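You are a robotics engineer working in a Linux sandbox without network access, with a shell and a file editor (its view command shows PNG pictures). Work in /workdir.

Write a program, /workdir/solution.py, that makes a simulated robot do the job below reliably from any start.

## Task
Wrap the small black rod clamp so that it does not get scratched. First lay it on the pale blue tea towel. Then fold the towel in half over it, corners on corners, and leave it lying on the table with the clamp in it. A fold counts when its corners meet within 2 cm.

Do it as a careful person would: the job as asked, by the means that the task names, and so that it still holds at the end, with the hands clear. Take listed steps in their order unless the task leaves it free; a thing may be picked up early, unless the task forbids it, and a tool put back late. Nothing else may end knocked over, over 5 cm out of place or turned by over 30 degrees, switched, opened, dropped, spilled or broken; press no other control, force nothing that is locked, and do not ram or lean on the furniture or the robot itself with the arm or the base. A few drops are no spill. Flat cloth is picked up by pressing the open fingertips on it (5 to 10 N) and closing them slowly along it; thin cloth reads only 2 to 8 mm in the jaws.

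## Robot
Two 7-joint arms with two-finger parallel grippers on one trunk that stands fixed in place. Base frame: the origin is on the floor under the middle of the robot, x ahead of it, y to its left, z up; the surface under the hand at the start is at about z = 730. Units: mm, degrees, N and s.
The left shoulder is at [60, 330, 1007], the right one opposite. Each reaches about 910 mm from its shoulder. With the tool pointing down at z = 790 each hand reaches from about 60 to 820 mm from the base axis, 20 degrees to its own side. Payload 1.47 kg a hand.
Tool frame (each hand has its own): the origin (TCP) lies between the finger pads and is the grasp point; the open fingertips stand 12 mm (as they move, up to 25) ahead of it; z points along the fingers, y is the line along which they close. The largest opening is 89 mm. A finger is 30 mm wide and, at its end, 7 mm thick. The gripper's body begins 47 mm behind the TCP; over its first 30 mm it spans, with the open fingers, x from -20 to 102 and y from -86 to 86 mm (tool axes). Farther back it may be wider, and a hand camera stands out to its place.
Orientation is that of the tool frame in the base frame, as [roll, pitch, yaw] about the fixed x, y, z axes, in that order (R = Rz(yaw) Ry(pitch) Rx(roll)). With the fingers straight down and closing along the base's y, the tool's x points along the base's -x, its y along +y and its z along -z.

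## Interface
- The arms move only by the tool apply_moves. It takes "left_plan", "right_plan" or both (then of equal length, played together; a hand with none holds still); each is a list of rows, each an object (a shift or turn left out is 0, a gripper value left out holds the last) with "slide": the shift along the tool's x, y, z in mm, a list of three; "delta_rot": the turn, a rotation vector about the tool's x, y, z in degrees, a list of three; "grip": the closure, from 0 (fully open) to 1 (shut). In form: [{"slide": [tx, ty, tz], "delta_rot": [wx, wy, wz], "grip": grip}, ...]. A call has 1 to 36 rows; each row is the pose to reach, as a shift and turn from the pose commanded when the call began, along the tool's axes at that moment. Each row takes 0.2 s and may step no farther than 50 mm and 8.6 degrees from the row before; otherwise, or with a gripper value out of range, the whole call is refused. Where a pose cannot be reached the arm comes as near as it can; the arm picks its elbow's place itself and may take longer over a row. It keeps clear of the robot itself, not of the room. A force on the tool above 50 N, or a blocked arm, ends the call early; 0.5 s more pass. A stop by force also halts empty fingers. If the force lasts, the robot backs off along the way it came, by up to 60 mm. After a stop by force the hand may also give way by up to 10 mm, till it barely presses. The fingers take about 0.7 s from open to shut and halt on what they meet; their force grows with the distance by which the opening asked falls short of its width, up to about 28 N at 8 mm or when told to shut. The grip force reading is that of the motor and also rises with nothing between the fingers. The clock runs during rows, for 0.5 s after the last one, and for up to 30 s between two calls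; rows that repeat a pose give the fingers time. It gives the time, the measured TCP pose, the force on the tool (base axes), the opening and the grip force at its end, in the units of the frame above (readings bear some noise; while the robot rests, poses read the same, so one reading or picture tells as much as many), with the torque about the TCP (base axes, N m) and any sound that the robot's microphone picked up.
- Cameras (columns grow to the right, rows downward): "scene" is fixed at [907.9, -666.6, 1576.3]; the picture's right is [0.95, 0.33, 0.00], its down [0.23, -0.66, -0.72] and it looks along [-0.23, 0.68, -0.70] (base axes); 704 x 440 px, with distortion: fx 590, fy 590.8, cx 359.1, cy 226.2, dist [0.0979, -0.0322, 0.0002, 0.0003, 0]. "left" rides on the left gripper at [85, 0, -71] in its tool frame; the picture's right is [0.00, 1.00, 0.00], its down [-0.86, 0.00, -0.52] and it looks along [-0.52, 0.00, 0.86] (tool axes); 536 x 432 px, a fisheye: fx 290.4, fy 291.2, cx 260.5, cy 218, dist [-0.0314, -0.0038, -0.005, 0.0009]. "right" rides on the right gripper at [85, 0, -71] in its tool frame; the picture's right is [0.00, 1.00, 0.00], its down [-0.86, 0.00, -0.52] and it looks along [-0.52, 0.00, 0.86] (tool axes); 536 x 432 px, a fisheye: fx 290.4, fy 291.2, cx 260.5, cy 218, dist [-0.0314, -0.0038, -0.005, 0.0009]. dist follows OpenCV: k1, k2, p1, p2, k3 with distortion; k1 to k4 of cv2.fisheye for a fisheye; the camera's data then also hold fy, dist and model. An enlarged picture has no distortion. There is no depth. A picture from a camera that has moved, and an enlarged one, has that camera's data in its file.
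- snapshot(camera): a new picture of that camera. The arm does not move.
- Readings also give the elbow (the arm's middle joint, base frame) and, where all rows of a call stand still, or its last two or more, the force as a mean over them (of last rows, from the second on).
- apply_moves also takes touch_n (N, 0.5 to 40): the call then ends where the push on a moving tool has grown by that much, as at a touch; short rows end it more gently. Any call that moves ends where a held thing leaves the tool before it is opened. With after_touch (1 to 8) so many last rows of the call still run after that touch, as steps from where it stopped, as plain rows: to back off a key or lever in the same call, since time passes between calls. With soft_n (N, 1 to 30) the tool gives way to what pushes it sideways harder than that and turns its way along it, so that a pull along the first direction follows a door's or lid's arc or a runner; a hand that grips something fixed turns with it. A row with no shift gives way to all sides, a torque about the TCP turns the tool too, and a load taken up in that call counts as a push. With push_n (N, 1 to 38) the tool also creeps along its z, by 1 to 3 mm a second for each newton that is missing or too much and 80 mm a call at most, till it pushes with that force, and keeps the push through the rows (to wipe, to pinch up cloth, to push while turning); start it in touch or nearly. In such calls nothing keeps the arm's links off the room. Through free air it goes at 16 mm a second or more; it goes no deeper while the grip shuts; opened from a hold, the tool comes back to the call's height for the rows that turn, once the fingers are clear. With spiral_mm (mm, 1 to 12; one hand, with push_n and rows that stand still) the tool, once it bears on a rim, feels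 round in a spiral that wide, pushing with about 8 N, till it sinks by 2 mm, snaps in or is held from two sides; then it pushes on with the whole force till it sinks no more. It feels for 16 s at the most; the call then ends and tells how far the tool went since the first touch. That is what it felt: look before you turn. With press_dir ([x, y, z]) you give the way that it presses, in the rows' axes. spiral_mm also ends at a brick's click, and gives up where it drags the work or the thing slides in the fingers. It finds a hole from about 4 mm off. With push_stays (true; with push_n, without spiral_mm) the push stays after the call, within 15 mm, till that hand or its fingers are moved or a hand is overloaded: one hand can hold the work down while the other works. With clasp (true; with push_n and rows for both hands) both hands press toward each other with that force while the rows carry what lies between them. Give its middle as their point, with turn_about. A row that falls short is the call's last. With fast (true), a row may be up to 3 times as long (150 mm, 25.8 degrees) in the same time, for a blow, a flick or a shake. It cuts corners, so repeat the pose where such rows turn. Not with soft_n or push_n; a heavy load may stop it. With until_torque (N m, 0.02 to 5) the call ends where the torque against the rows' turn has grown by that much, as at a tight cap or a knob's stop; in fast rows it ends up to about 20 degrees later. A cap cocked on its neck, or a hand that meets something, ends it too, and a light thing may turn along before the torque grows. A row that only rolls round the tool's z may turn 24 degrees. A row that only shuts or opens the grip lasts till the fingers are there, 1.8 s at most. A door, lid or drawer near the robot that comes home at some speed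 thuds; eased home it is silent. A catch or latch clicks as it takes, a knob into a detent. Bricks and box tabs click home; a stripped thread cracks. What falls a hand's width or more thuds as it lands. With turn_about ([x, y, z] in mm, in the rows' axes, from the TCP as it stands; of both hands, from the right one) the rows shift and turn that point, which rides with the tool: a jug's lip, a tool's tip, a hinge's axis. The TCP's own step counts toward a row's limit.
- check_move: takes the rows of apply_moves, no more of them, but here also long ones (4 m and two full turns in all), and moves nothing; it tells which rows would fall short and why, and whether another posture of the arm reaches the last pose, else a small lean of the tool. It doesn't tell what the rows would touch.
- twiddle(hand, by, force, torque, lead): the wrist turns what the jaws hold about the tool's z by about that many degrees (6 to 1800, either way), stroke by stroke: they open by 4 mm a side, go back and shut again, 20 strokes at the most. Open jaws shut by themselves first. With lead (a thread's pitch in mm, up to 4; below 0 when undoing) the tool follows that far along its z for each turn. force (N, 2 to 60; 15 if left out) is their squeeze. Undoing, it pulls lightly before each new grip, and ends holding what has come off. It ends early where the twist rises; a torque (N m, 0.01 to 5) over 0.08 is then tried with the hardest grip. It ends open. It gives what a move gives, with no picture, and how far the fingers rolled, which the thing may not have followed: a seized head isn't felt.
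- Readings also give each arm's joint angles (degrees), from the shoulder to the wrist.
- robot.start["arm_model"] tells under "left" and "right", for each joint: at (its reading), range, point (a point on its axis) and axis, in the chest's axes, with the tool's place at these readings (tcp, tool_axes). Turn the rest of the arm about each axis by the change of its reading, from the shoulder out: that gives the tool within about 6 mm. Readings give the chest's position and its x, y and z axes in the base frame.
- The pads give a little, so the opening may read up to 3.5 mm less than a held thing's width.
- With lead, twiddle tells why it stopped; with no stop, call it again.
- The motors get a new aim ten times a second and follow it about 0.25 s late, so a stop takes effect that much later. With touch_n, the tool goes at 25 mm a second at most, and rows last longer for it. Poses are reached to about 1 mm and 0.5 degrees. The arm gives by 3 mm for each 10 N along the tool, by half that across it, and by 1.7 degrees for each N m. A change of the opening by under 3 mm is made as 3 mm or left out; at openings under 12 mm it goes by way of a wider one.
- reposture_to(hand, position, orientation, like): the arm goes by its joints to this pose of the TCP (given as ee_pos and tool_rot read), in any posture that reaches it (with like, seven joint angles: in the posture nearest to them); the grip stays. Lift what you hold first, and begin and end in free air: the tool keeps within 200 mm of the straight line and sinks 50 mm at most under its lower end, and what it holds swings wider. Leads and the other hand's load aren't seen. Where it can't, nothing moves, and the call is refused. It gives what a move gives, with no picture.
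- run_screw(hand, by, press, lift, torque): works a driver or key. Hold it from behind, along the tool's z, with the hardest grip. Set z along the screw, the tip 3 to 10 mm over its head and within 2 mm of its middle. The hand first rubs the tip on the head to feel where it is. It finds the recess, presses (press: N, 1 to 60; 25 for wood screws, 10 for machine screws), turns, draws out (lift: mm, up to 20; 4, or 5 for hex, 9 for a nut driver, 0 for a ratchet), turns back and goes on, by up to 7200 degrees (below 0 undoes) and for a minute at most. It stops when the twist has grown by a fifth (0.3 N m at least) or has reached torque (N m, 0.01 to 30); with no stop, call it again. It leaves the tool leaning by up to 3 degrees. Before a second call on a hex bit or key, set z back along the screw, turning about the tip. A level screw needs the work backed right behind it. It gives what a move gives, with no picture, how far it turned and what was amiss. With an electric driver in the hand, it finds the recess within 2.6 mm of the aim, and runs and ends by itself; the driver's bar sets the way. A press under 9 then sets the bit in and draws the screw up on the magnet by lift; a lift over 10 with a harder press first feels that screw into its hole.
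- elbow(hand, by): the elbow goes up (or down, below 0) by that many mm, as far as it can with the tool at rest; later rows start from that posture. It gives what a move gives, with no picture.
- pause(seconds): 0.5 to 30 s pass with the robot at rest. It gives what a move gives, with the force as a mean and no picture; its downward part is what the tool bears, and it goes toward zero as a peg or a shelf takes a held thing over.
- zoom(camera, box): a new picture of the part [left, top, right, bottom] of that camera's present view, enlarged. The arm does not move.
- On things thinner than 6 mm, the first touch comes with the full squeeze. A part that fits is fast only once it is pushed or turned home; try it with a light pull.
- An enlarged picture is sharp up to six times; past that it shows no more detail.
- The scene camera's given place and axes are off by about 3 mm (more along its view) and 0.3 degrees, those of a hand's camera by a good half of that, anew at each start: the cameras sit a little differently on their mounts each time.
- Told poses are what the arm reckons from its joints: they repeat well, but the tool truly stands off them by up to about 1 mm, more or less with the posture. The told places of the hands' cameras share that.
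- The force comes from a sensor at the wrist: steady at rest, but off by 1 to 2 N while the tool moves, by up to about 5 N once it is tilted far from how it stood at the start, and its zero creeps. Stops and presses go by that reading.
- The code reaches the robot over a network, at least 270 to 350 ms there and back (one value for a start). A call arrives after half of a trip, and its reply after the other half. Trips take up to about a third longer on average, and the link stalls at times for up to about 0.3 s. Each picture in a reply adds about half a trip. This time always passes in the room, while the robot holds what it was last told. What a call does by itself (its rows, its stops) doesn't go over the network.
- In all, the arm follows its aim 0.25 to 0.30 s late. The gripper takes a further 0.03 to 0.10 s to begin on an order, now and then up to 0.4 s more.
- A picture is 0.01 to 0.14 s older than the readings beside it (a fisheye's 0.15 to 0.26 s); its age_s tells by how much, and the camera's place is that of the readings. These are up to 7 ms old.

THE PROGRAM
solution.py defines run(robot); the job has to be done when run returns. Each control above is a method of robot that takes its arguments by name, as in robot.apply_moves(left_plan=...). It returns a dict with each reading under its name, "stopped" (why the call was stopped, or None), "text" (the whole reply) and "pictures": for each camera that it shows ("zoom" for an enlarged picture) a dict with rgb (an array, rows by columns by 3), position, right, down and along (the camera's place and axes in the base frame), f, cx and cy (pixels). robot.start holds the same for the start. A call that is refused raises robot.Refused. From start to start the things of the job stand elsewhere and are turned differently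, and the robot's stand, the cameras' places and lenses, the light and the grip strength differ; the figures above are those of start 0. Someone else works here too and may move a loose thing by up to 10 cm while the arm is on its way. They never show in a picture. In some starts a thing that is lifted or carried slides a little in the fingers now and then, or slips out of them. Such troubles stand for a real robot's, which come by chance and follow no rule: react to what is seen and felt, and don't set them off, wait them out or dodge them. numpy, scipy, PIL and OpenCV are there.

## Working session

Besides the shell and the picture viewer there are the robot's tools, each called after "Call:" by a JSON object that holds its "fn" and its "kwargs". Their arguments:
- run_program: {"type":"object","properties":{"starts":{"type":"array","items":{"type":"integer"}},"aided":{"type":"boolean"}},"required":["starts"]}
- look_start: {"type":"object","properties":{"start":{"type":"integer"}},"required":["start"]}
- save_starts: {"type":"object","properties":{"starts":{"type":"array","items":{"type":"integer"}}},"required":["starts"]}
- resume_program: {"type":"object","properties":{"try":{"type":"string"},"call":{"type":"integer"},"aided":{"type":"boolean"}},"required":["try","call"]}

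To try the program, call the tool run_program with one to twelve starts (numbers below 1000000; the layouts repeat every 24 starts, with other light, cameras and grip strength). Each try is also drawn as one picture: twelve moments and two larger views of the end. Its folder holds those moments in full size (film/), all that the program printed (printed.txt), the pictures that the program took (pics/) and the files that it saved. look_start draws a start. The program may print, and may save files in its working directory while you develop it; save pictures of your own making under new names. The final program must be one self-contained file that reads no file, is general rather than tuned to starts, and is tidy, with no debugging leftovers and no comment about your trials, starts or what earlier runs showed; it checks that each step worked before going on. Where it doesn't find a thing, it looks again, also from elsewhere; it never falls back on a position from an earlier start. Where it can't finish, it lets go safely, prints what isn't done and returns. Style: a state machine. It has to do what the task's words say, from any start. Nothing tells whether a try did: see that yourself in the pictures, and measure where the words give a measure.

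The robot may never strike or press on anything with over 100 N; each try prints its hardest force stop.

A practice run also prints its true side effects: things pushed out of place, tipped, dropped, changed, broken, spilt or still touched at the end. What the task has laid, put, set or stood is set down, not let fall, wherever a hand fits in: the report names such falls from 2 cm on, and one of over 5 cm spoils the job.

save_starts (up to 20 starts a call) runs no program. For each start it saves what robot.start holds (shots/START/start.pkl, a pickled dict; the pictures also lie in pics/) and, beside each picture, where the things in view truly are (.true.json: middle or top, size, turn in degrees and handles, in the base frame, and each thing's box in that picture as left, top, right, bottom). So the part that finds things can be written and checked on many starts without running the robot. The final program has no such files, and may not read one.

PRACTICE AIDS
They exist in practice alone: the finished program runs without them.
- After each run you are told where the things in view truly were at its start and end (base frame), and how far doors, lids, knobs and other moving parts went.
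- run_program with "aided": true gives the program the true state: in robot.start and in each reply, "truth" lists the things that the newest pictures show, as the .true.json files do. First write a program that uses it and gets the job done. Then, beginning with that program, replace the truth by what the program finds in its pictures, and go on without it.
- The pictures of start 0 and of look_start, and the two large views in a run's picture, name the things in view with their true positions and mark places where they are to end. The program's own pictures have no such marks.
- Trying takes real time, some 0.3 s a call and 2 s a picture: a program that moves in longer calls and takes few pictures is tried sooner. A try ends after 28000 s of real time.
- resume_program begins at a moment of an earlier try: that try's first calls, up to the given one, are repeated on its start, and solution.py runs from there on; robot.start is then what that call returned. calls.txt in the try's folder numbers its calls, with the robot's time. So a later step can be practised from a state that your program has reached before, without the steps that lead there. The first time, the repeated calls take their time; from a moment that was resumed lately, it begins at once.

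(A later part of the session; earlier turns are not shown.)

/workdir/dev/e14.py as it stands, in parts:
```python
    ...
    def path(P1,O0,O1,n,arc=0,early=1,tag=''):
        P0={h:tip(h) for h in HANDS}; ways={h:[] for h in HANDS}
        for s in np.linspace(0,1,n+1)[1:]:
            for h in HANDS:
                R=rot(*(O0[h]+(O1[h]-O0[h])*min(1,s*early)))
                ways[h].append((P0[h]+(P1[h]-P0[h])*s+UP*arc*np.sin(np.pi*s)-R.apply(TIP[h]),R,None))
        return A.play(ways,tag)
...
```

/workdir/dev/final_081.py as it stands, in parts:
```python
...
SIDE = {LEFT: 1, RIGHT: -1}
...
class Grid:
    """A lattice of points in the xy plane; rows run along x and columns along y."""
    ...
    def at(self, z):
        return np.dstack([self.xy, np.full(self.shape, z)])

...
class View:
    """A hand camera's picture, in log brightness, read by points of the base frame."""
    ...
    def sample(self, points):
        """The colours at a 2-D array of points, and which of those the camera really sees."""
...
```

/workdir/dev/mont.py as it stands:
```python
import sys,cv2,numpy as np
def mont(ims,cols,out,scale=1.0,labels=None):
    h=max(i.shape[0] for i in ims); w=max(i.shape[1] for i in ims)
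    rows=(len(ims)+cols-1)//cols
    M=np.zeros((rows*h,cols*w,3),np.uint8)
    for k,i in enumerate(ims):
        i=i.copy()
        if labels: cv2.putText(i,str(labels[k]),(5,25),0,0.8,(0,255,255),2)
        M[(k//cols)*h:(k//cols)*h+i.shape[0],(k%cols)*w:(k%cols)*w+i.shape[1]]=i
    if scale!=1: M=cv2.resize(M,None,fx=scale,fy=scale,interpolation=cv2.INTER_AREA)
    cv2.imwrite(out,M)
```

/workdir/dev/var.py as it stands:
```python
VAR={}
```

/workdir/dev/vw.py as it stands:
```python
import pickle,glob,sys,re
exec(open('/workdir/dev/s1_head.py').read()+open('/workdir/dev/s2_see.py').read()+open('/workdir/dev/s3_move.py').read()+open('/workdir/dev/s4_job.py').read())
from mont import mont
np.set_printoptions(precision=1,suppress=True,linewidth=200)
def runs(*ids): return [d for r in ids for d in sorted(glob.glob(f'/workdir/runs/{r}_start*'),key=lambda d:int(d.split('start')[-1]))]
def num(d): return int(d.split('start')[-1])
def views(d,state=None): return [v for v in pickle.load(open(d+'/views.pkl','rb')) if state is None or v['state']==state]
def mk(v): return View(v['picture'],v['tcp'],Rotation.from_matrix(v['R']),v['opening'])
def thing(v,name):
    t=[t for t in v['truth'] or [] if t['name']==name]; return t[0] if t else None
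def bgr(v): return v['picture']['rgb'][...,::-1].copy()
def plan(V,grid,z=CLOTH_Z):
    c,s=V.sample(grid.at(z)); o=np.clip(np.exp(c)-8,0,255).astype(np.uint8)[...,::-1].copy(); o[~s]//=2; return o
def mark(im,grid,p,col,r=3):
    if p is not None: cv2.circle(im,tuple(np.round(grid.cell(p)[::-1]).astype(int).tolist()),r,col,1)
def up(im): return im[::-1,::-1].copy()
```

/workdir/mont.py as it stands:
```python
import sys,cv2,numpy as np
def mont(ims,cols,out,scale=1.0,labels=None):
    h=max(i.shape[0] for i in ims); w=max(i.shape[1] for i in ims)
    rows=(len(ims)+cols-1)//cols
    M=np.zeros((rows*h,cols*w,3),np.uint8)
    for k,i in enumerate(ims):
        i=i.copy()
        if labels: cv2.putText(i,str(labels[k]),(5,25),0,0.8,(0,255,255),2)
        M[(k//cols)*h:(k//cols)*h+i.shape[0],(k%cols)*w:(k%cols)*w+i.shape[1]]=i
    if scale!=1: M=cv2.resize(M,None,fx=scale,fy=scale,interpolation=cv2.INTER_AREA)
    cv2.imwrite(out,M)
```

```bash
cd /workdir && cat dev/s1_head.py dev/s2_see.py
```

```text
"""Wrap the rod clamp in the tea towel.

One hand lays the clamp on the far half of the towel. Both hands then pinch the near corners,
carry them over the clamp onto the far corners and stroke them flat. All places come from the
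two hand cameras. Units are mm, degrees and N, in the base frame.
"""
from collections import Counter, namedtuple
from functools import partial
from itertools import islice, product

import cv2
import numpy as np
from scipy import ndimage, optimize, sparse
from scipy.sparse.csgraph import dijkstra
from scipy.spatial.transform import Rotation

LEFT, RIGHT = HANDS = ("left", "right")
SIDE = {LEFT: 1, RIGHT: -1}
UP = np.array([0.0, 0.0, 1.0])

TABLE_Z = 730.0
CLOTH_Z = TABLE_Z + 1
TRAVEL_Z = TABLE_Z + 310                    # fingertips clear of all that stands on the table
CLAMP_SIZE = np.array([50.0, 24.0, 24.0])
FULL_OPENING = 89.0
FINGERTIP = np.array([0.0, 0.0, 24.0])      # ends of the nearly shut fingers, tool frame
MAX_STRETCH = 638.0                         # shoulder to wrist, a little short of a straight arm


# ---------------------------------------------------------------- geometry

def wrap(angle):
    return (angle + 180) % 360 - 180


def unit(vector):
    return vector / np.linalg.norm(vector)


def heading(angle):
    return np.array([np.cos(np.radians(angle)), np.sin(np.radians(angle)), 0.0])


def angle_of(vector):
    return np.degrees(np.arctan2(vector[1], vector[0]))


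def at_height(point, z):
    return np.array([point[0], point[1], z], float)


def flat_distance(a, b):
    return np.hypot(a[0] - b[0], a[1] - b[1])


def tool_rotation(yaw, pitch=0.0, roll=0.0):
    """Fingers down, the camera's side toward `yaw`; `pitch` leans the fingers that way."""
    return Rotation.from_euler("ZYX", [yaw, -pitch, 180 + roll], degrees=True)


def shoulder(hand):
    return np.array([60.0, 330.0 * SIDE[hand], 1007.0])


def home(hand):
    return np.array([400.0, 330.0 * SIDE[hand], TRAVEL_Z + 15])


def near_bearing(hand, point, yaw):
    """The same yaw, within half a turn of the arm's own direction, as the wrist needs it."""
    bearing = angle_of(point - shoulder(hand))
    return bearing + wrap(yaw - bearing)


def stretch(hand, tip, rotation):
    """How far the arm has to reach from its shoulder to its wrist for this fingertip pose."""
    axis = rotation.apply(UP)
    wrist = tip - (247 + FINGERTIP[2]) * axis - shoulder(hand)
    along = wrist @ axis
    return np.hypot(along, np.linalg.norm(wrist - along * axis) - 76)


def within_reach(hand, tip, angles):
    """This point, drawn in level toward the shoulder as far as the arm needs it."""
    inward = 10 * unit(at_height(shoulder(hand) - tip, 0))
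    for _ in range(40):
        if stretch(hand, tip, tool_rotation(*angles)) < MAX_STRETCH:
            break
        tip = tip + inward
    return tip


class Grid:
    """A lattice of points in the xy plane; rows run along x and columns along y."""

    def __init__(self, centre, half, step):
        self.step = step
        self.origin = np.array(centre[:2], float) - half
        self.shape = tuple((2 * np.broadcast_to(half, 2) / step).astype(int) + 1)
        self.xy = self.place(np.stack(np.indices(self.shape), -1))

    def place(self, cell):
        return self.origin + np.asarray(cell) * self.step

    def cell(self, point):
        return (np.asarray(point)[..., :2] - self.origin) / self.step

    def at(self, z):
        return np.dstack([self.xy, np.full(self.shape, z)])

    def read(self, layer, points):
        cells = np.moveaxis(self.cell(points), -1, 0)
        return ndimage.map_coordinates(layer, cells, float, order=1, mode="nearest")

    def fill(self, points):
        """The mask of the convex hull of these points."""
        hull = cv2.convexHull(np.round(self.cell(points)[:, ::-1]).astype(np.int32))
        return cv2.fillConvexPoly(np.zeros(self.shape, np.uint8), hull, 1) > 0


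WORKSPACE = Grid([650, 150], np.array([500, 700]), 2.5)


# ---------------------------------------------------------------- seeing

Clamp = namedtuple("Clamp", "centre yaw score")


def gradient(image, blur):
    smooth = cv2.GaussianBlur(image, (0, 0), blur)
    return cv2.Sobel(smooth, -1, 0, 1) / 8, cv2.Sobel(smooth, -1, 1, 0) / 8


class View:
    """A hand camera's picture, in log brightness, read by points of the base frame."""

    def __init__(self, picture, tcp, rotation, opening):
        self.picture, self.tcp, self.opening = picture, tcp, opening
        self.tool_axes = rotation.as_matrix()
        self.eye = np.array(picture["position"], float)
        self.axes = np.array([picture["right"], picture["down"], picture["along"]], float)
        self.image = np.log(picture["rgb"].astype(np.float32) + 8)
        self.plan, self.seen = self.sample(WORKSPACE.at(CLOTH_Z))
        along_x, along_y = gradient(self.plan, 1.2)
        edges = np.sqrt((along_x ** 2 + along_y ** 2).mean(-1))
        grain = np.percentile(edges[self.seen], 25) if self.seen.any() else 0.0
        self.edges = edges / max(0.018, 5 * grain)      # above 1 where the plan shows an edge

    def sample(self, points):
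        """The colours at a 2-D array of points, and which of those the camera really sees."""
        picture = self.picture
        x, y, z = np.moveaxis((points - self.eye) @ self.axes.T, -1, 0)
        radius = np.hypot(x, y) + 1e-9
        angle = np.arctan2(radius, z)
        scale = angle * np.polyval([*picture["dist"][::-1], 1], angle ** 2) / radius
        column = (x * scale * picture["f"] + picture["cx"]).astype(np.float32)
        row = (y * scale * picture["fy"] + picture["cy"]).astype(np.float32)
        height, width = self.image.shape[:2]
        seen = (angle < 1) & (column > 2) & (column < width - 3) & (row > 2) & (row < height - 3)
        colours = cv2.remap(self.image, column, row, cv2.INTER_LINEAR,
                            borderMode=cv2.BORDER_REPLICATE)
        return colours, seen & ~self.behind_fingers(points)

    def behind_fingers(self, points):
        eye = (self.eye - self.tcp) @ self.tool_axes
        ray = (points - self.eye) @ self.tool_axes
        pad = self.opening / 2
        hidden = np.zeros(points.shape[:-1], bool)
        for plane in (18, 0, -18):
            share = (plane - eye[0]) / np.minimum(ray[..., 0], -1e-6)
            y, z = np.abs(eye[1] + share * ray[..., 1]), eye[2] + share * ray[..., 2]
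            finger = (z < 27) & (y > pad - 4) & (y < pad + 18)
            hidden |= (share < 1) & (finger | ((z < -8) & (y < pad + 52)))
        return hidden

    def grey(self, grid, z=CLOTH_Z):
        colours, seen = self.sample(grid.at(z))
        return colours.mean(-1), seen

    def shadow(self, points):
        """Where the lines of sight through these points meet the table."""
        share = (CLOTH_Z - self.eye[2]) / np.minimum(points[..., 2:] - self.eye[2], -1)
        return self.eye + (points - self.eye) * share


def smooth_patches(views):
    """The large patches without an edge that the views agree on, the largest first."""
    edges = np.ma.masked_array([v.edges for v in views], [~v.seen for v in views])
    labels, _ = ndimage.label(np.ma.median(edges, axis=0).filled(9) < 1)
    areas = np.bincount(labels.ravel())[1:] * WORKSPACE.step ** 2
    return [labels == k + 1 for k in np.argsort(-areas) if areas[k] > 120 ** 2]


def pale_rectangles(views):
    """The rough corners, counterclockwise, of each pale rectangle; the bluest comes first."""
    found = []
    for patch in smooth_patches(views):
        patch = ndimage.binary_dilation(ndimage.binary_fill_holes(patch), iterations=2)
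        box = cv2.minAreaRect(WORKSPACE.xy[patch].astype(np.float32))
        fullness = patch.sum() * WORKSPACE.step ** 2 / (box[1][0] * box[1][1])
        if fullness < 0.7 or max(box[1]) > 480:
            continue
        depth = ndimage.distance_transform_edt(patch) - ndimage.distance_transform_edt(~patch)
        inner, outer = np.abs(depth - 6) < 3, np.abs(depth + 6) < 3
        steps = [np.median(v.plan[inner & v.seen], 0) - np.median(v.plan[outer & v.seen], 0)
                 for v in views if min(v.seen[inner].mean(), v.seen[outer].mean()) > 0.4]
        red, green, blue = np.median(steps, 0) if steps else (0, 0, 0)
        if 0.06 < green < 0.8:
            corners = sorted(cv2.boxPoints(box), key=lambda corner: angle_of(corner - box[0]))
            found.append((fullness * (green + 2 * (blue - red)),
                          np.array([at_height(corner, CLOTH_Z) for corner in corners])))
    return [corners for _, corners in sorted(found, key=lambda entry: -entry[0])]


def find_corner(views, guess, inward, reach):
    """The cloth's corner within `reach` of `guess`, its diagonal along `inward`; or None."""
    grid = Grid(guess, reach + 40, 1.0)
    slopes, count = np.zeros((2, *grid.shape), np.float32), np.zeros(grid.shape, np.float32)
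    for view in views:
        grey, seen = view.grey(grid)
        if seen.any():
            dark = ndimage.binary_opening(grey < np.median(grey[seen]) - 0.6, iterations=3)
            seen &= ~ndimage.binary_dilation(dark, iterations=6)
        slopes += np.array(gradient(grey, 1.3)) * seen
        count += seen
    slopes /= np.maximum(count, 1)
    rays = []
    for side in (1, -1):
        answers = []
        for turn in range(-20, 21, 4):
            edge = angle_of(inward) + side * 45 + turn
            rise = np.tensordot(heading(edge - side * 90)[:2], slopes, 1).astype(np.float32)
            ray = np.zeros((73, 73), np.float32)
            np.add.at(ray, tuple(np.round(36 + np.outer(heading(edge)[:2], range(3, 35)))
                                 .astype(int)), 1 / 32)
            answers.append(cv2.filter2D(np.tanh(rise / 0.08), -1, ray))
        rays.append(np.max(answers, 0))
    score = (rays[0] + rays[1]) * (np.linalg.norm(grid.xy - guess[:2], axis=-1) < reach)
    cell = np.unravel_index(score.argmax(), grid.shape)
    if min(rays[0][cell], rays[1][cell]) < 0.15:
        return None
    return at_height(grid.place(cell), CLOTH_Z)


def find_top_corner(view, guess, outward):
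    """Where the upper of two layers ends: the outermost point of its plain face; or None."""
    grid = Grid(guess - 25 * outward, 65, 1.0)
    grey, seen = view.grey(grid)
    slope = np.hypot(*gradient(grey, 1.0))
    middle = np.linalg.norm(grid.xy - (guess - 60 * outward)[:2], axis=-1) < 18
    plain = seen & (slope < 2.6 * np.median(slope[middle]))
    labels, _ = ndimage.label(ndimage.binary_opening(plain, iterations=2))
    face = grid.xy[labels == np.bincount(labels[middle], minlength=2)[1:].argmax() + 1]
    if len(face) == 0:
        return None
    return at_height(face[np.argmax(face @ outward[:2])], CLOTH_Z) + 5 * outward


def clamp_outline(view, centre, yaw):
    """The outline that a clamp at this place would have on the table, as this view sees it."""
    signs = np.array(list(product((-0.5, 0.5), repeat=3)))
    box = Rotation.from_euler("z", yaw, degrees=True).apply(signs * CLAMP_SIZE)
    flat = view.shadow(box + at_height(centre, TABLE_Z + CLAMP_SIZE[2] / 2))[:, :2]
    return flat[cv2.convexHull(flat.astype(np.float32), returnPoints=False).ravel()]


def clamp_contrast(view, grid, grey, pose, gap):
    """How well the clamp's outline at `pose` (x, y, yaw) runs between dark and light."""
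    start = clamp_outline(view, pose, pose[2])
    side = np.roll(start, -1, 0) - start
    length = np.linalg.norm(side, axis=1) + 1e-9
    outward = (side[:, ::-1] * [1, -1] / length[:, None])[:, None]
    rim = start[:, None] + side[:, None] * np.linspace(0.1, 0.9, 7)[:, None]
    step = grid.read(grey, rim + gap * outward) - grid.read(grey, rim - gap * outward)
    return np.tanh(step / 0.7).mean(1) @ length / length.sum()


def fit_clamp(view, guess):
    """The clamp's best pose near `guess` in one view; None if the place is not in full sight."""
    grid = Grid(view.shadow(at_height(guess, TABLE_Z + 12)), 70, 1.0)
    grey, seen = view.grey(grid)
    if not grid.read(seen, [guess])[0]:
        return None

    def polish(pose, gap):
        blurred = cv2.GaussianBlur(grey, (0, 0), gap / 2)
        simplex = pose + np.vstack([np.zeros(3), np.diag([gap, gap, 3 * gap])])
        return optimize.minimize(
            lambda p: -clamp_contrast(view, grid, blurred, p, gap), pose, method="Nelder-Mead",
            options=dict(initial_simplex=simplex, xatol=0.3, fatol=0.003, maxfev=80))

    starts = [np.array([*guess[:2], yaw]) for yaw in range(0, 180, 45)]
    rough = min((polish(start, 4) for start in starts), key=lambda result: result.fun)
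    fine = polish(rough.x, 2)
    body = grid.fill(clamp_outline(view, fine.x, fine.x[2]))
    if not body.any() or seen[body].mean() < 0.8:
        return None
    black = np.ptp(np.median(view.sample(grid.at(CLOTH_Z))[0][body], 0)) < 0.45
    return Clamp(at_height(fine.x, TABLE_Z + CLAMP_SIZE[2] / 2), fine.x[2], -fine.fun * black)


def dark_spots(view):
    """The places of spots of about the clamp's size that are much darker than all around."""
    grey = view.plan.mean(-1)
    ground = cv2.morphologyEx(grey, cv2.MORPH_CLOSE, np.ones((31, 31), np.uint8))
    dark = ndimage.binary_fill_holes((ground - grey > 0.6) & view.seen)
    labels, count = ndimage.label(ndimage.binary_opening(dark, np.ones((7, 7))))
    spots = []
    for k in range(1, count + 1):
        points = WORKSPACE.xy[labels == k]
        if 600 < len(points) * WORKSPACE.step ** 2 < 4500:
            spot = at_height(points.mean(0), CLOTH_Z)
            spots.append(spot + (view.eye - spot) * 12 / (view.eye[2] - CLOTH_Z))
    return spots


def find_clamp(views, table):
    """The black block on the table that fits best, by the views from nearest above; or None."""
    best, tried = None, []
    for spot in (spot for view in views for spot in dark_spots(view)):
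        if not WORKSPACE.read(table, [spot])[0] or any(flat_distance(spot, t) < 15 for t in tried):
            continue
        tried.append(spot)
        nearest = sorted(views, key=lambda view: flat_distance(view.eye, spot))
        fits = list(islice(filter(None, (fit_clamp(view, spot) for view in nearest)), 3))
        if fits:
            top = max(fits, key=lambda fit: fit.score)
            score = np.median([f.score * (flat_distance(f.centre, top.centre) < 15) for f in fits])
            if score > (best.score if best else 0.5):
                best = top._replace(score=score)
    return best


def find_table(views):
    """How far each place lies inside the table's edge (0 off the table, with some to spare)."""
    top = WORKSPACE.fill(WORKSPACE.xy[smooth_patches(views)[0]])
    top = ndimage.binary_dilation(top, iterations=6)
    return ndimage.distance_transform_edt(top, WORKSPACE.step)


class Obstacles:
    """The room over the table through which no view saw bare table or cloth."""

    STEP = 10.0
    HEIGHTS = np.arange(TABLE_Z + 10, TABLE_Z + 300, STEP)

    def __init__(self, views, table, clamp):
        self.grid = Grid(WORKSPACE.xy.mean((0, 1)), np.array([490, 690]), self.STEP)
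        voxels = np.stack([self.grid.at(z) for z in self.HEIGHTS], 2)
        free, seen = np.zeros((2, *voxels.shape[:3]), bool)
        for view in views:
            spots = view.shadow(voxels)
            visible = WORKSPACE.read(view.seen, spots) > 0.5
            visible &= voxels[..., 2] < view.eye[2] - 60
            free |= visible & (WORKSPACE.read(self.bare_ground(view, clamp), spots) > 0.5)
            seen |= visible
        self.inland = WORKSPACE.read(table, self.grid.xy)
        feet = (self.inland > 35) & (seen & ~free)[..., :4].all(-1)
        feet = ndimage.binary_opening(feet, np.ones((3, 3)))
        solid = ~free & (ndimage.distance_transform_edt(~feet) * self.STEP < 45)[..., None]
        solid &= np.minimum.accumulate(ndimage.binary_dilation(solid, np.ones((5, 5, 1))), 2)
        self.room = np.full(solid.shape, 1000.0)
        if solid.any():
            self.room = (ndimage.distance_transform_edt(~solid) - 0.5) * self.STEP

    @staticmethod
    def bare_ground(view, clamp):
        bare = np.zeros(WORKSPACE.shape, bool)
        for patch in smooth_patches([view]):
            if np.ptp(np.median(view.plan[patch], 0)) < 0.45:
                bare |= patch
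        outline = WORKSPACE.fill(clamp_outline(view, clamp.centre, clamp.yaw))
        bare |= ndimage.binary_dilation(outline, iterations=5)
        return ndimage.binary_closing(bare, iterations=4)

    def gap(self, points):
        """The distance from each point to the nearest obstacle."""
        level = (points[..., 2] - self.HEIGHTS[0]) / self.STEP
        cells = [*np.moveaxis(self.grid.cell(points), -1, 0), level]
        return ndimage.map_coordinates(self.room, cells, order=1, mode="nearest")

    def hand_gap(self, tips, rotations, opening):
        """The least clearance of a hand, taken as a set of balls, over a series of poses."""
        pad = opening / 2
        balls = np.array([[0, 0, 12, 26], [92, 0, -78, 20], [55, 0, -100, 14], [-52, 0, -130, 28],
                          [0, 0, -120, 45], [0, 0, -175, 52], [0, 0, -240, 70]]
                         + [[0, side * y, z, radius] for side in (1, -1) for y, z, radius in
                            ((pad + 2, 8, 17), (pad + 10, -25, 19), (pad + 24, -58, 19),
                             (32, -72, 28))])
        centres = np.array([tip + rotation.apply(balls[:, :3] - FINGERTIP)
                            for tip, rotation in zip(tips, rotations)])
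        return (self.gap(centres) - balls[:, 3]).min()

    def route(self, start, goal):
        """A level way for the fingertips that keeps off obstacles and the table's edge."""
        room = np.minimum(self.gap(self.grid.at(start[2])), self.inland + 20)
        costs = (1 + 40 * np.clip(1 - room / 100, 0, 1) ** 4).ravel()
        index = np.arange(costs.size).reshape(self.grid.shape)
        first = np.tile(index[1:-1, 1:-1].ravel(), 4)
        moves = np.repeat([[1, 0], [0, 1], [1, 1], [1, -1]], len(first) // 4, axis=0)
        second = first + moves @ [self.grid.shape[1], 1]
        weights = np.linalg.norm(moves, axis=1) * (costs[first] + costs[second])
        graph = sparse.csr_matrix((weights, (first, second)), (costs.size, costs.size))
        node, end = (index[tuple(np.round(self.grid.cell(p)).astype(int))] for p in (start, goal))
        _, toward_end = dijkstra(graph, False, end, return_predecessors=True)
        way = [start]
        while toward_end[node] >= 0:
            node = toward_end[node]
            way.append(at_height(self.grid.xy.reshape(-1, 2)[node], start[2]))
        way = np.array(way + [at_height(goal, start[2])])
        way[1:-1] = ndimage.uniform_filter1d(way, 5, axis=0, mode="nearest")[1:-1]
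        return way
```

```bash
cd /workdir && cat dev/s3_move.py dev/build.py; ls dev; ls runs/082_start60/pics | grep png | tr '\n' ' '; echo; ls runs/082_start66/pics | grep png | tr '\n' ' '
```

```text
# ---------------------------------------------------------------- moving

class Blocked(Exception):
    """A move ended before its goal."""


class Slipped(Blocked):
    """A move ended because a hand lost what it held."""


class Hands:
    """Both arms. Poses are those of the fingertips, with angles as in tool_rotation."""

    def __init__(self, robot):
        self.robot, self.reading = robot, robot.start
        self.camera_error = {hand: np.zeros(3) for hand in HANDS}       # tool frame

    def rotation(self, hand):
        return Rotation.from_euler("xyz", self.reading[hand + "_tool_rot"], degrees=True)

    def tcp(self, hand):
        return np.array(self.reading[hand + "_ee_pos"], float)

    def tip(self, hand):
        return self.tcp(hand) + self.rotation(hand).apply(FINGERTIP)

    def angles(self, hand):
        yaw, pitch, roll = self.rotation(hand).as_euler("ZYX", degrees=True)
        return np.array([near_bearing(hand, self.tip(hand), yaw), -pitch, wrap(roll - 180)])

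    def opening(self, hand):
        return self.reading[hand + "_grip_width"]

    def squeeze(self, hand):
        return self.reading[hand + "_gripper_force"]

    def look(self, hand):
        picture = dict(self.robot.snapshot(camera=hand)["pictures"][hand])
        rotation = self.rotation(hand)
        picture["position"] = picture["position"] - rotation.apply(self.camera_error[hand])
        return View(picture, self.tcp(hand), rotation, self.opening(hand))

    def row(self, hand, tip, rotation, opening):
        to_tool = self.rotation(hand).inv()
        row = {"slide": to_tool.apply(tip - rotation.apply(FINGERTIP) - self.tcp(hand)).tolist(),
               "delta_rot": (to_tool * rotation).as_rotvec(degrees=True).tolist()}
        if opening is not None:
            row["grip"] = float(np.clip(1 - opening / FULL_OPENING, 0, 1))
        return row

    def play(self, ways, **options):
        """Run each hand through its (tip, rotation, opening) rows; True if a touch ended it."""
        for first in range(0, len(next(iter(ways.values()))), 36):
            plans = {hand + "_plan": [self.row(hand, *pose) for pose in way[first:first + 36]]
                     for hand, way in ways.items()}
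            self.reading = self.robot.apply_moves(**plans, **options)
            stopped = self.reading["stopped"]
            if stopped and "left the tool" in stopped:
                raise Slipped(stopped)
            if stopped and "touch_n" in options:
                return True
            if stopped:
                raise Blocked(stopped)
        if not options and any(np.linalg.norm(self.tip(h) - ways[h][-1][0]) > 15 for h in ways):
            raise Blocked("a pose was out of reach")
        return False

    def move(self, goals, step=40.0, opening=None, arc=0.0, turn_share=1.0, **options):
        """Take hands to their (tip, angles), straight or in an arc, turning in the first share."""
        starts, changes, count = {}, {}, 1
        for hand, (tip, (yaw, pitch, roll)) in goals.items():
            starts[hand] = np.r_[self.tip(hand), self.angles(hand)]
            changes[hand] = np.r_[tip, near_bearing(hand, tip, yaw), pitch, roll] - starts[hand]
            count = max(count, np.linalg.norm(changes[hand][:3]) / step,
                        np.linalg.norm(changes[hand][3:]) / turn_share / 6.5)
        shares = np.linspace(0, 1, int(np.ceil(count)) + 1)[1:]
        ways = {hand: [(start[:3] + changes[hand][:3] * s + UP * arc * np.sin(np.pi * s),
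                        tool_rotation(*start[3:] + changes[hand][3:] * min(1, s / turn_share)),
                        opening) for s in shares] for hand, start in starts.items()}
        return self.play(ways, **options)

    def shift(self, shifts, **options):
        return self.move({hand: (self.tip(hand) + shift, self.angles(hand))
                          for hand, shift in shifts.items()}, **options)

    def raise_to(self, z, hands=HANDS, **options):
        goals = {}
        for hand in hands:
            tip, angles = self.tip(hand), self.angles(hand)
            goals[hand] = (within_reach(hand, at_height(tip, max(z, tip[2])), angles), angles)
        self.move(goals, **options)

    def grip(self, openings):
        self.play({hand: [(self.tip(hand), self.rotation(hand), opening)]
                   for hand, opening in openings.items()})

    def press(self, hand, force, steps, **options):
        """Push down with `force` through (shift, opening) steps."""
        tip, rotation = self.tip(hand), self.rotation(hand)
        self.play({hand: [(tip + shift, rotation, opening) for shift, opening in steps]},
                  push_n=force, press_dir=rotation.inv().apply(-UP).tolist(), **options)

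    def reposture(self):
        """Bring both arms home by their joints, where the wrists can turn both ways."""
        for hand in HANDS:
            self.reading = self.robot.reposture_to(
                hand=hand, position=(home(hand) + FINGERTIP).tolist(), orientation=[180, 0, 0],
                like=[-40, 10, 45, 125, -10, 70, 0])

    def go_home(self):
        self.raise_to(TRAVEL_Z)
        self.move({hand: (home(hand), (0, 0, 0)) for hand in HANDS}, opening=FULL_OPENING)
        self.reposture()

import sys,re
src=''.join(open('/workdir/dev/'+f).read() for f in ['s1_head.py','s2_see.py','s3_move.py','s4_job.py'])
if 'final' not in sys.argv:
    job=src[src.index('class Job'):]
    states=sorted(set(re.findall(r'"([a-z_]+)"',job))&set(re.findall(r'    def ([a-z_]+)\(self\)',job)))
    import glob,pickle,os
    ids={tuple(round(float(x),1) for x in pickle.load(open(d+'/start.pkl','rb'))['pictures']['scene']['position']):int(os.path.basename(d)) for d in glob.glob('/workdir/shots/*')}
    src+='\nIDS=%r\n'%ids+open('/workdir/dev/var.py').read()
    src+='\nSTATES=%r\n'%states+open('/workdir/dev/hook.py').read()
    for f in sys.argv[1:]: src+=open('/workdir/dev/'+f).read()
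open('/workdir/solution.py','w').write(src)
compile(src,'solution.py','exec')
b2.py
base.py
build.py
clamp.py
data.py
e1.py
e10.py
e11.py
e12.py
e13.py
e14.py
e15.py
e2.py
e3.py
e4.py
e5.py
e6.py
e7.py
e8.py
e9.py
ends.py
final_081.py
hook.py
ims.py
kin.py
mk.py
mont.py
old
p1.py
s1_head.py
s2_see.py
s3_move.py
s4_job.py
show.py
t1.py
t10.py
t11.py
t12.py
t13.py
t14.py
t2.py
t3.py
t4.py
t5.py
t6.py
t7.py
t8.py
t9.py
var.py
vv.sh
vw.py
x1.py
x2.py
x3.py
xf.py
xh.py
xt.py
xv.py
000_left.png 000_right.png 000_scene.png 005_left.png 006_right.png 009_left.png 010_right.png 012_left.png 015_left.png 016_right.png 018_left.png 021_left.png 023_left.png 034_left.png 036_left.png 040_left.png 043_left.png 046_left.png 063_left.png 064_right.png 067_left.png 068_right.png 071_left.png 072_right.png 075_left.png 076_right.png 093_left.png 094_right.png 119_left.png 120_right.png 123_left.png 124_right.png 135_left.png 136_right.png 139_left.png 140_right.png 151_left.png 152_right.png 154_left.png 155_right.png 
000_left.png 000_right.png 000_scene.png 005_left.png 006_right.png 009_left.png 010_right.png 012_left.png 015_left.png 016_right.png 018_left.png 021_left.png 023_left.png 034_left.png 036_left.png 053_left.png 055_right.png 057_left.png 058_right.png 061_left.png 062_right.png 065_left.png 066_right.png 083_left.png 084_right.png 109_left.png 110_right.png 112_left.png 113_right.png 
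```

```bash
cd /workdir && python3 -c "
import sys,glob,cv2
sys.path.insert(0,'dev')
from mont import mont
ims=[];lb=[]
for k,ns in ((60,['093_left','094_right','119_left','120_right','123_left','124_right','139_left','140_right','154_left','155_right']),(66,['083_left','084_right','109_left','110_right','112_left','113_right'])):
    for n in ns:
        ims.append(cv2.imread(f'runs/082_start{k}/pics/{n}.png'));lb.append(f'{k} {n}')
mont(ims,4,'v/a.png',0.8,lb)
"; sed -n '85,160p' runs/082_start60/calls.txt | cut -c1-170
```

```text
85 167.5 s apply_moves
86 169.4 s apply_moves
87 171.6 s apply_moves
88 172.8 s apply_moves
89 174.2 s apply_moves
90 175.5 s apply_moves
91 177.9 s apply_moves
92 179.8 s apply_moves
93 181.8 s apply_moves
94 184.6 s apply_moves
95 185.0 s snapshot
96 185.5 s snapshot
97 188.7 s apply_moves
98 189.1 s snapshot
99 189.6 s snapshot
100 192.1 s apply_moves
101 194.4 s apply_moves
102 195.6 s apply_moves
103 198.1 s apply_moves
104 199.9 s apply_moves
105 201.8 s apply_moves
106 203.6 s apply_moves
107 205.6 s apply_moves
108 209.1 s apply_moves
109 209.5 s snapshot
110 210.0 s snapshot
111 212.6 s apply_moves
112 213.0 s snapshot
113 213.6 s snapshot
114 215.3 s apply_moves
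115 217.5 s apply_moves
116 218.8 s apply_moves
117 221.3 s apply_moves
118 223.2 s apply_moves
119 225.1 s apply_moves
120 226.9 s apply_moves
121 229.0 s apply_moves
122 231.2 s apply_moves
123 231.5 s snapshot
124 232.0 s snapshot
125 235.2 s apply_moves
126 235.5 s snapshot
127 236.1 s snapshot
128 238.2 s apply_moves
129 239.7 s apply_moves
130 241.5 s apply_moves
131 243.0 s apply_moves
```

View /workdir/v/a.png

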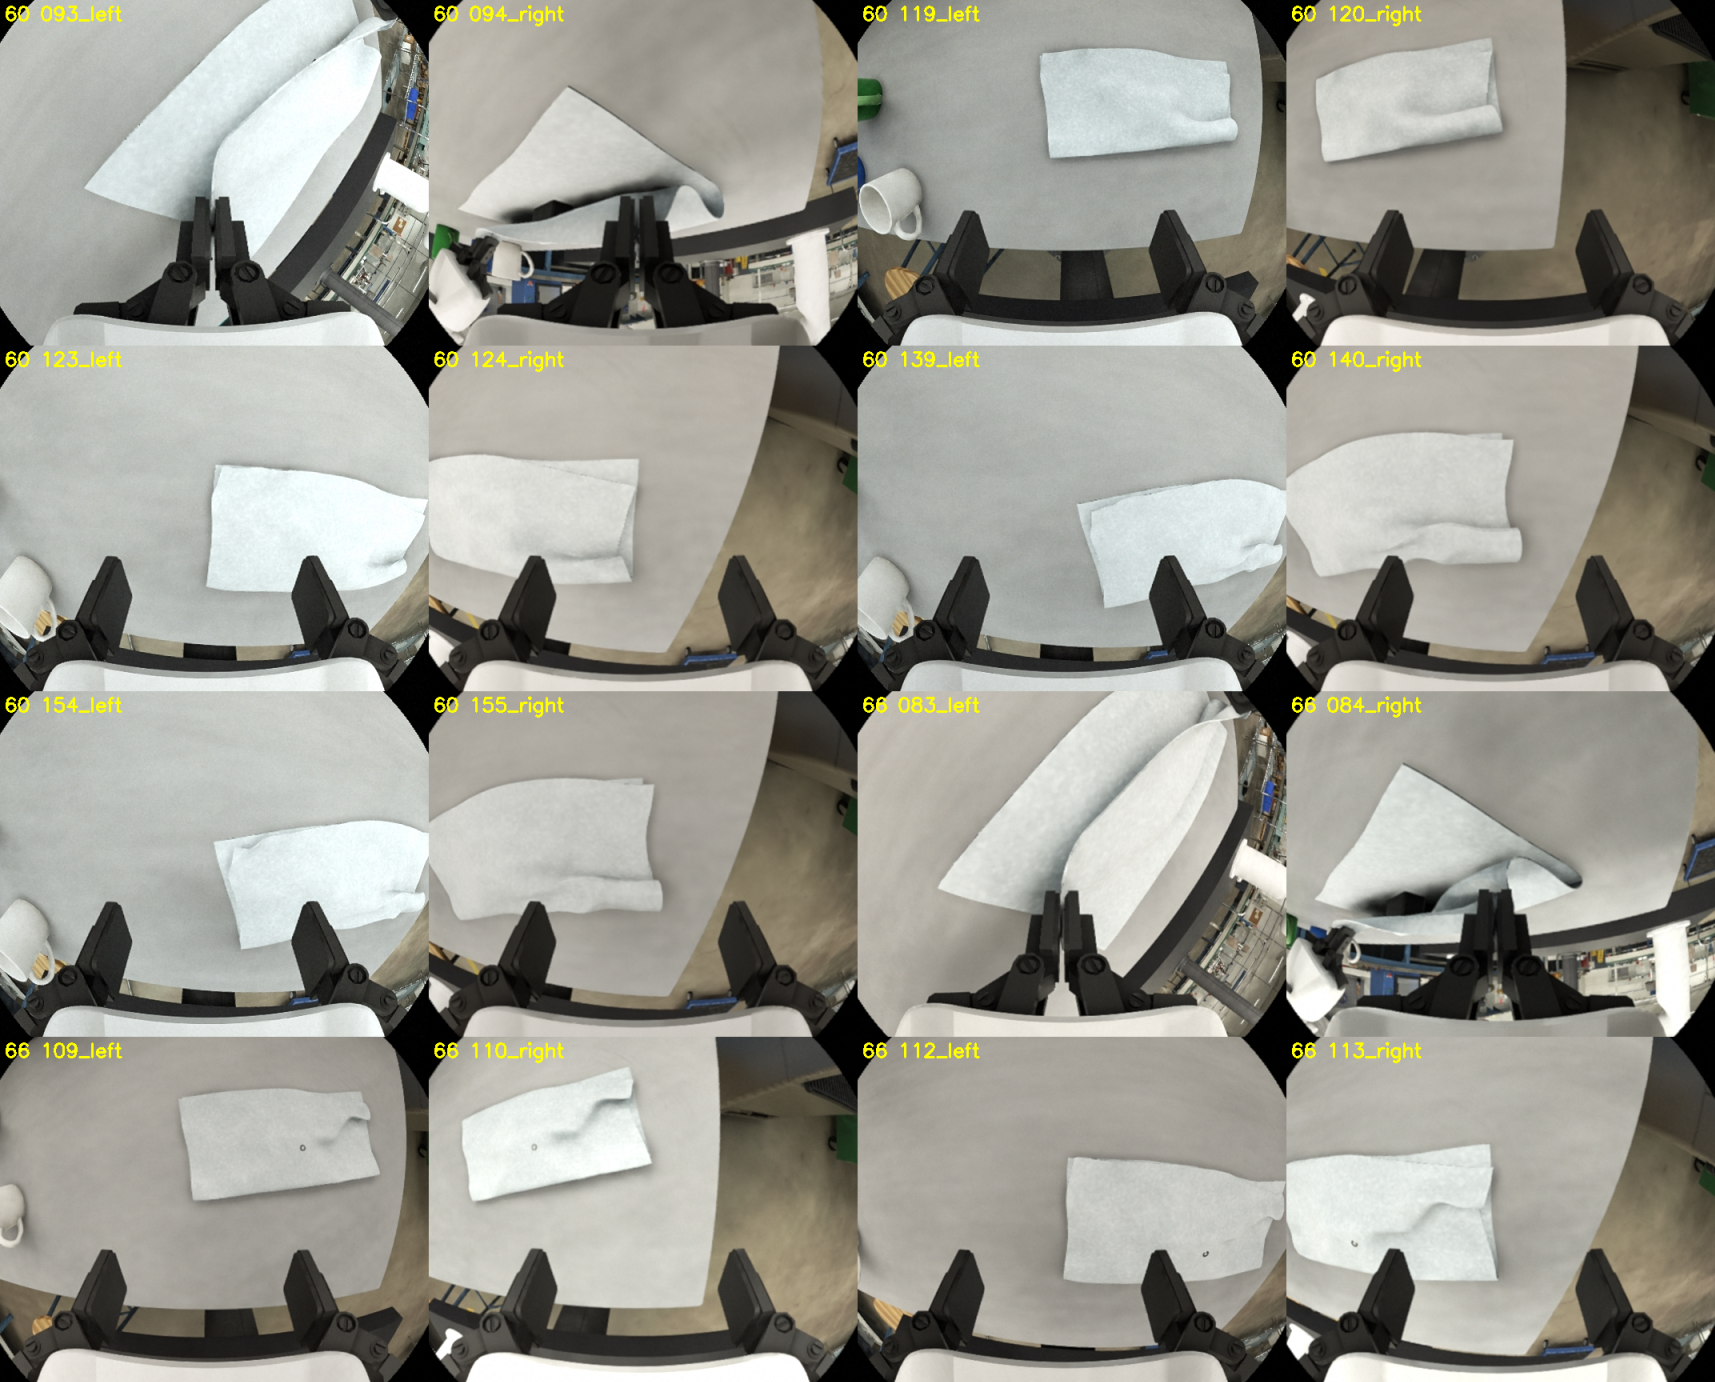

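```bash
cd /workdir && cat dev/hook.py dev/var.py dev/ends.py; wc -l dev/x*.py; cat dev/xh.py | head -60; ls runs | wc -l; ls runs | awk -F_ '{print $1}' | sort | uniq -c | tail -22 | tr '\n' ' '; cat runs/082_start66/pics/113_right.json | head -c 900; ls runs/082_start66 runs/082_start66/film
```

```text
# ======== development hooks ========
import pickle, builtins, traceback
np.set_printoptions(precision=1, suppress=True, linewidth=220)
def log(*a):
    with open('log.txt','a') as f: builtins.print(*a,file=f)
def ints(a): return str(np.round(a).astype(int).tolist()).replace(' ','')
DEV={'state':'','views':[],'truth':None,'n':0}
def true_thing(name):
    T=DEV['truth'] or []
    t=[t for t in T if t['name']==name]
    return t[0] if t else None
def true_corners(robot):
    o=robot.snapshot(camera='scene'); DEV['truth']=o.get('truth')
    t=true_thing('tea towel')
    return None if t is None else np.array(t['own_corners'])
_look=Hands.look
def look(self,hand):
    o={}; snap=self.robot.snapshot
    class R:
        def snapshot(s,camera):
            o.update(snap(camera=camera)); return o
    real=self.robot; self.robot=R()
    try: v=_look(self,hand)
    finally: self.robot=real
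    DEV['views'].append(dict(state=DEV['state'],hand=hand,picture=v.picture,tcp=v.tcp,R=v.tool_axes,opening=v.opening,truth=o.get('truth')))
    return v
Hands.look=look
_play=Hands.play
def play(self,ways,**kw):
    try: return _play(self,ways,**kw)
    finally:
        o=self.reading; log('  play',len(next(iter(ways.values()))),{k:v for k,v in kw.items() if k!='press_dir'},'t',o['t'],o['stopped'])
        for h in ways: log('      ',h,self.tip(h),ints(self.angles(h)),'err',round(float(np.linalg.norm(self.tip(h)-ways[h][-1][0])),1),'F',o[h+'_force'],'w',o[h+'_grip_width'],o[h+'_gripper_force'],ints(o[h+'_joint angles']),'st',round(stretch(h,self.tip(h),self.rotation(h))))
Hands.play=play
def report(job,name):
    robot=job.hands.robot
    if 'truth' not in robot.start or robot.start['truth'] is None: return
    if name not in ('aim','pinch','fold','align','release','smooth','adjust'): return
    K=true_corners(robot); t=job.towel
    if K is None: return
    B=np.stack([t.ahead,t.left,UP]); f=lambda *M:'|'.join(ints(B@m)[1:-1] for m in M)
    log('TRUE',name,K.tolist(),true_thing('rod clamp'))
    if name=='aim': print('aim',f(t.near[LEFT]-K[1],t.near[RIGHT]-K[2],t.far[LEFT]-K[0],t.far[RIGHT]-K[3]),end=' ')
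    elif name=='pinch': print('w',[job.hands.opening(h) for h in HANDS],end=' ')
    else:
        if name in('fold','align'): print(name,f(K[0]-job.far_corners[LEFT],K[3]-job.far_corners[RIGHT]),end=' ')
        else: print(name,f(K[1]-K[0],K[2]-K[3]),end=' ')
        if name=='align': print('held',f(job.hands.tip(RIGHT)-K[3],K[2]-job.hands.tip(RIGHT)),'T',round(job.hands.reading['right_force'][1]),end=' ')
def wrap_state(name):
    fn=getattr(Job,name)
    def w(self):
        DEV['state']=name; log('STATE',name)
        nxt=fn(self)
        if name=='reach' and self.grasp is not None: log('  grasp',self.grasp.hand,self.grasp.tip,self.grasp.angles,self.grasp.width,self.grasp.yaws[-1])
        if name in('survey','reach','check_clamp','look_for_clamp'): log('  clamp',self.clamp)
        report(self,name); return nxt
    setattr(Job,name,w)
for _n in STATES: wrap_state(_n)
def run(robot):
    k=IDS.get(tuple(round(float(x),1) for x in robot.start["pictures"]["scene"]["position"]))
    if VAR.get(k): print(VAR[k]); exec(VAR[k],globals())
    try: Job(robot).work()
    except Exception: print(traceback.format_exc()[-600:])
    pickle.dump(DEV['views'],open('views.pkl','wb'))
VAR={}
from vw import *
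ims=[];lab=[]
for d in runs(*sys.argv[1].split(',')):
    if len(sys.argv)>2 and str(num(d)) not in sys.argv[2].split(','): continue
    vs=views(d,'align')[-2:]+views(d,'inspect')[:2]
    for v in vs: ims.append(bgr(v)[20:370,60:476]); lab.append(f"{num(d)} {v['state'][:2]} {v['hand']}")
mont(ims,4,'../v/a.png',1,lab)
  11 dev/x1.py
   6 dev/x2.py
  16 dev/x3.py
  15 dev/xf.py
  59 dev/xh.py
  13 dev/xt.py
   1 dev/xv.py
 121 total

class X:
    def __init__(s,robot):
        s.robot=robot; s.H=Hands(robot); s.K0=s.K=true_corners(robot); K=s.K
        s.v=unit(K[0]-K[3]); s.u=np.cross(s.v,UP); s.B=np.stack([s.u,s.v,UP]); s.yaw=angle_of(s.u); s.ims=[]; s.o=unit(s.u+s.v)
        s.C=at_height(K[0],CLOTH_Z)
    def f(s,*M): return '|'.join(ints(s.B@m)[1:-1] for m in M)
    def P(s,u,v,z): return s.C+u*s.u+v*s.v+z*UP
    def go(s,u,v,z,yaw=-45,pitch=0,roll=0,hand=LEFT,**kw): return s.H.move({hand:(s.P(u,v,z),(s.yaw+yaw,pitch,roll))},**kw)
    def say(s,label,pic=True,k=0):
        s.K=K=true_corners(s.robot); print(label,s.f(K[1]-K[0],K[2]-K[3]),'bot',s.f(K[0]-s.K0[0]))
        if pic:
            p=s.robot.start['pictures'].get('scene') or s.robot.snapshot(camera='scene')['pictures']['scene']
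            c=np.array([p['right'],p['down'],p['along']])@(K[k]-(20 if k==0 else 50)*s.u-(25 if k==0 else -25)*s.v-np.array(p['position'])); x,y=c[:2]/c[2]*p['f']+[p['cx'],p['cy']]
            z=s.robot.zoom(camera='scene',box=[int(x-56),int(y-35),int(x+56),int(y+35)])['pictures']['zoom']['rgb']
            s.ims.append((label,z)); pickle.dump(s.ims,open('ims.pkl','wb'))
    def tent(s,inset,opening=36,closed=17,side=0,yaw=-45,brush=True,force=5,rear=True):
        H=s.H; o=heading(s.yaw+yaw+90); t=np.cross(UP,o); ang=(s.yaw+yaw,0,0); C=s.C+side*t
        H.grip({LEFT:opening})
        for back,height,step in (((60,60,40),(60,14,25),(16,13,6),(0,3,4)) if brush else ((0,60,40),(0,3,10))):
            H.move({LEFT:(C-o*(back+inset)+UP*height,ang)},step=step)
        H.press(LEFT,force,[(0,None)]*5)
        if closed: H.press(LEFT,force,[(-o*c/2*(1 if rear else -1),opening-c) for c in np.linspace(3.5,closed,5)])
        H.shift({LEFT:UP*60},step=10)
    def away(s): s.go(-60,-30,130)
def rebuild(robot):
    job=Job(robot); H=job.hands; K=true_corners(robot)
    u=heading(9.6); v=heading(99.6); far={LEFT:at_height(K[0],CLOTH_Z),RIGHT:at_height(K[3],CLOTH_Z)}
    job.towel=Towel(np.array([far[RIGHT],far[LEFT],far[LEFT]-303*u,far[RIGHT]-303*u])); job.far_corners=far
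    job.span=(H.tip(LEFT)-H.tip(RIGHT))@v-13
    return job
def filming(x,k=3):
    old=Hands.play; n=[0]
    def play(self,ways,**kw):
        r=old(self,ways,**kw); n[0]+=1
        if n[0]<=x.frames:
            x.say(str(n[0]),True,k); x.ims.append(('r',x.robot.snapshot(camera='right')['pictures']['right']['rgb'][100:370,90:522])); pickle.dump(x.ims,open('ims.pkl','wb'))
        return r
    Hands.play=play
def filming(x,k=3):
    old=Hands.play; n=[0]
    def play(self,ways,**kw):
        r=old(self,ways,**kw); n[0]+=1
        if n[0]<=x.frames:
            K=true_corners(x.robot); print(n[0],x.f(K[2]-K[3],self.tip(RIGHT)-K[3]),end='; '); x.ims.append((str(n[0]),x.robot.snapshot(camera='right')['pictures']['right']['rgb'][150:330,130:418])); pickle.dump(x.ims,open('ims.pkl','wb'))
        return r
    Hands.play=play
def release(self):
        hands, towel = self.hands, self.towel
        self.laid_corners = {LEFT: at_height(hands.tip(LEFT) + 38.5 * towel.outward(LEFT), CLOTH_Z),
                             RIGHT: self.far_corners[RIGHT]}
        tips = {hand: hands.tip(hand) for hand in HANDS}
        backward = hands.rotation(LEFT).apply([0, 1, 0])
        hands.play({hand: [(tips[hand] + backward * opening / 2 * (hand == LEFT),
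                            hands.rotation(hand), opening) for opening in (12, 18, 24)]
                    for hand in HANDS})
        for i in range(4): hands.shift({hand: towel.outward(hand) * 10 + UP * 15/4 for hand in HANDS}, step=6)
        hands.move({hand: (hands.tip(hand) + UP * 45, towel.angles(SMOOTH_ANGLES[hand]))
                    for hand in HANDS}, step=15)
283
      1 061       1 062       1 063       1 064       1 065       1 066       1 067       1 068       1 069       1 070      12 071       1 072       1 073       3 074       3 075       1 076       1 077       1 078       1 079       1 080      12 081      12 082 {"position": [714.3, -170.3, 915.0], "right": [0.1636, -0.9865, -0.0028], "down": [-0.8422, -0.141, 0.5205], "along": [-0.5138, -0.0828, -0.8539], "f": 290.4, "cx": 260.5, "cy": 218.0, "fy": 291.2, "dist": [-0.0314, -0.0038, -0.005, 0.0009], "model": "fisheye", "age_s": 0.208}runs/082_start66:
calls.txt
film
film.png
pics
printed.txt
solution.py

runs/082_start66/film:
00_0s.png
01_12s.png
02_26s.png
03_51s.png
04_64s.png
05_77s.png
06_92s.png
07_106s.png
08_121s.png
09_147s.png
10_165s.png
11_177s.png
```

```bash
cd /workdir && cat > dev/y1.py <<'EOF'
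import sys,glob,json,cv2,numpy as np
sys.path.insert(0,'/workdir/dev'); sys.path.insert(0,'/workdir')
from mont import mont
import importlib.util
def load(path='/workdir/dev/final_081.py'):
    sp=importlib.util.spec_from_file_location('S',path); S=importlib.util.module_from_spec(sp); sp.loader.exec_module(S); return S
S=load()
from scipy.spatial.transform import Rotation
def view(png,opening=89,S=S):
    p=json.load(open(png[:-4]+'.json')); p['rgb']=cv2.imread(png)[...,::-1].copy()
    A=np.array([p['right'],p['down'],p['along']]); T=np.array([[0,1,0],[-.856,0,-.517],[-.517,0,.856]])
    R=Rotation.from_matrix(A.T@T); tcp=np.array(p['position'])-R.apply([85,0,-71])
    return S.View(p,tcp,R,opening)
def plan(v,c,half=70,step=0.4):
    g=S.Grid(c,half,step); col,seen=v.sample(g.at(731.)); im=np.exp(col)-8
    gr=im.mean(-1); lo,hi=np.percentile(gr[seen],[3,99.5]); im=np.clip((im-lo)/(hi-lo)*215+30,0,255).astype(np.uint8)
    return g,np.ascontiguousarray(im[::-1,::-1,::-1])
if __name__=='__main__':
    ims=[];lb=[]
    for a in sys.argv[1:]:
        r,k,h=a.split(':')[:3]; h={'l':'left','r':'right'}[h]
        fs=sorted(glob.glob(f'/workdir/runs/{r}_start{k}/pics/*_{h}.png')); i=int(a.split(':')[3]) if a.count(':')>2 else -1
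        v=view(fs[i]); c=v.tcp+[-10,-30*S.SIDE[h],0]
        ims.append(plan(v,c,80,0.45)[1]); lb.append(a)
    mont(ims,4,'/workdir/v/a.png',1,lb)
EOF
python3 dev/y1.py 081:51:r 081:52:l 081:55:r 081:58:r 082:64:r:-5 082:64:r:-3 082:64:r 082:64:l 082:69:l 082:66:r 082:63:r 082:60:r:-5; for k in 081_start53 082_start64 082_start63; do ls runs/$k/pics | grep png | tail -14 | tr '\n' ' '; echo; done
```

```text
083_left.png 084_right.png 109_left.png 110_right.png 113_left.png 114_right.png 126_left.png 127_right.png 129_left.png 130_right.png 142_left.png 143_right.png 145_left.png 146_right.png 
099_left.png 100_right.png 125_left.png 126_right.png 128_left.png 129_right.png 141_left.png 142_right.png 144_left.png 145_right.png 157_left.png 158_right.png 160_left.png 161_right.png 
064_left.png 065_right.png 067_left.png 068_right.png 071_left.png 072_right.png 075_left.png 076_right.png 093_left.png 094_right.png 119_left.png 120_right.png 123_left.png 124_right.png 
```

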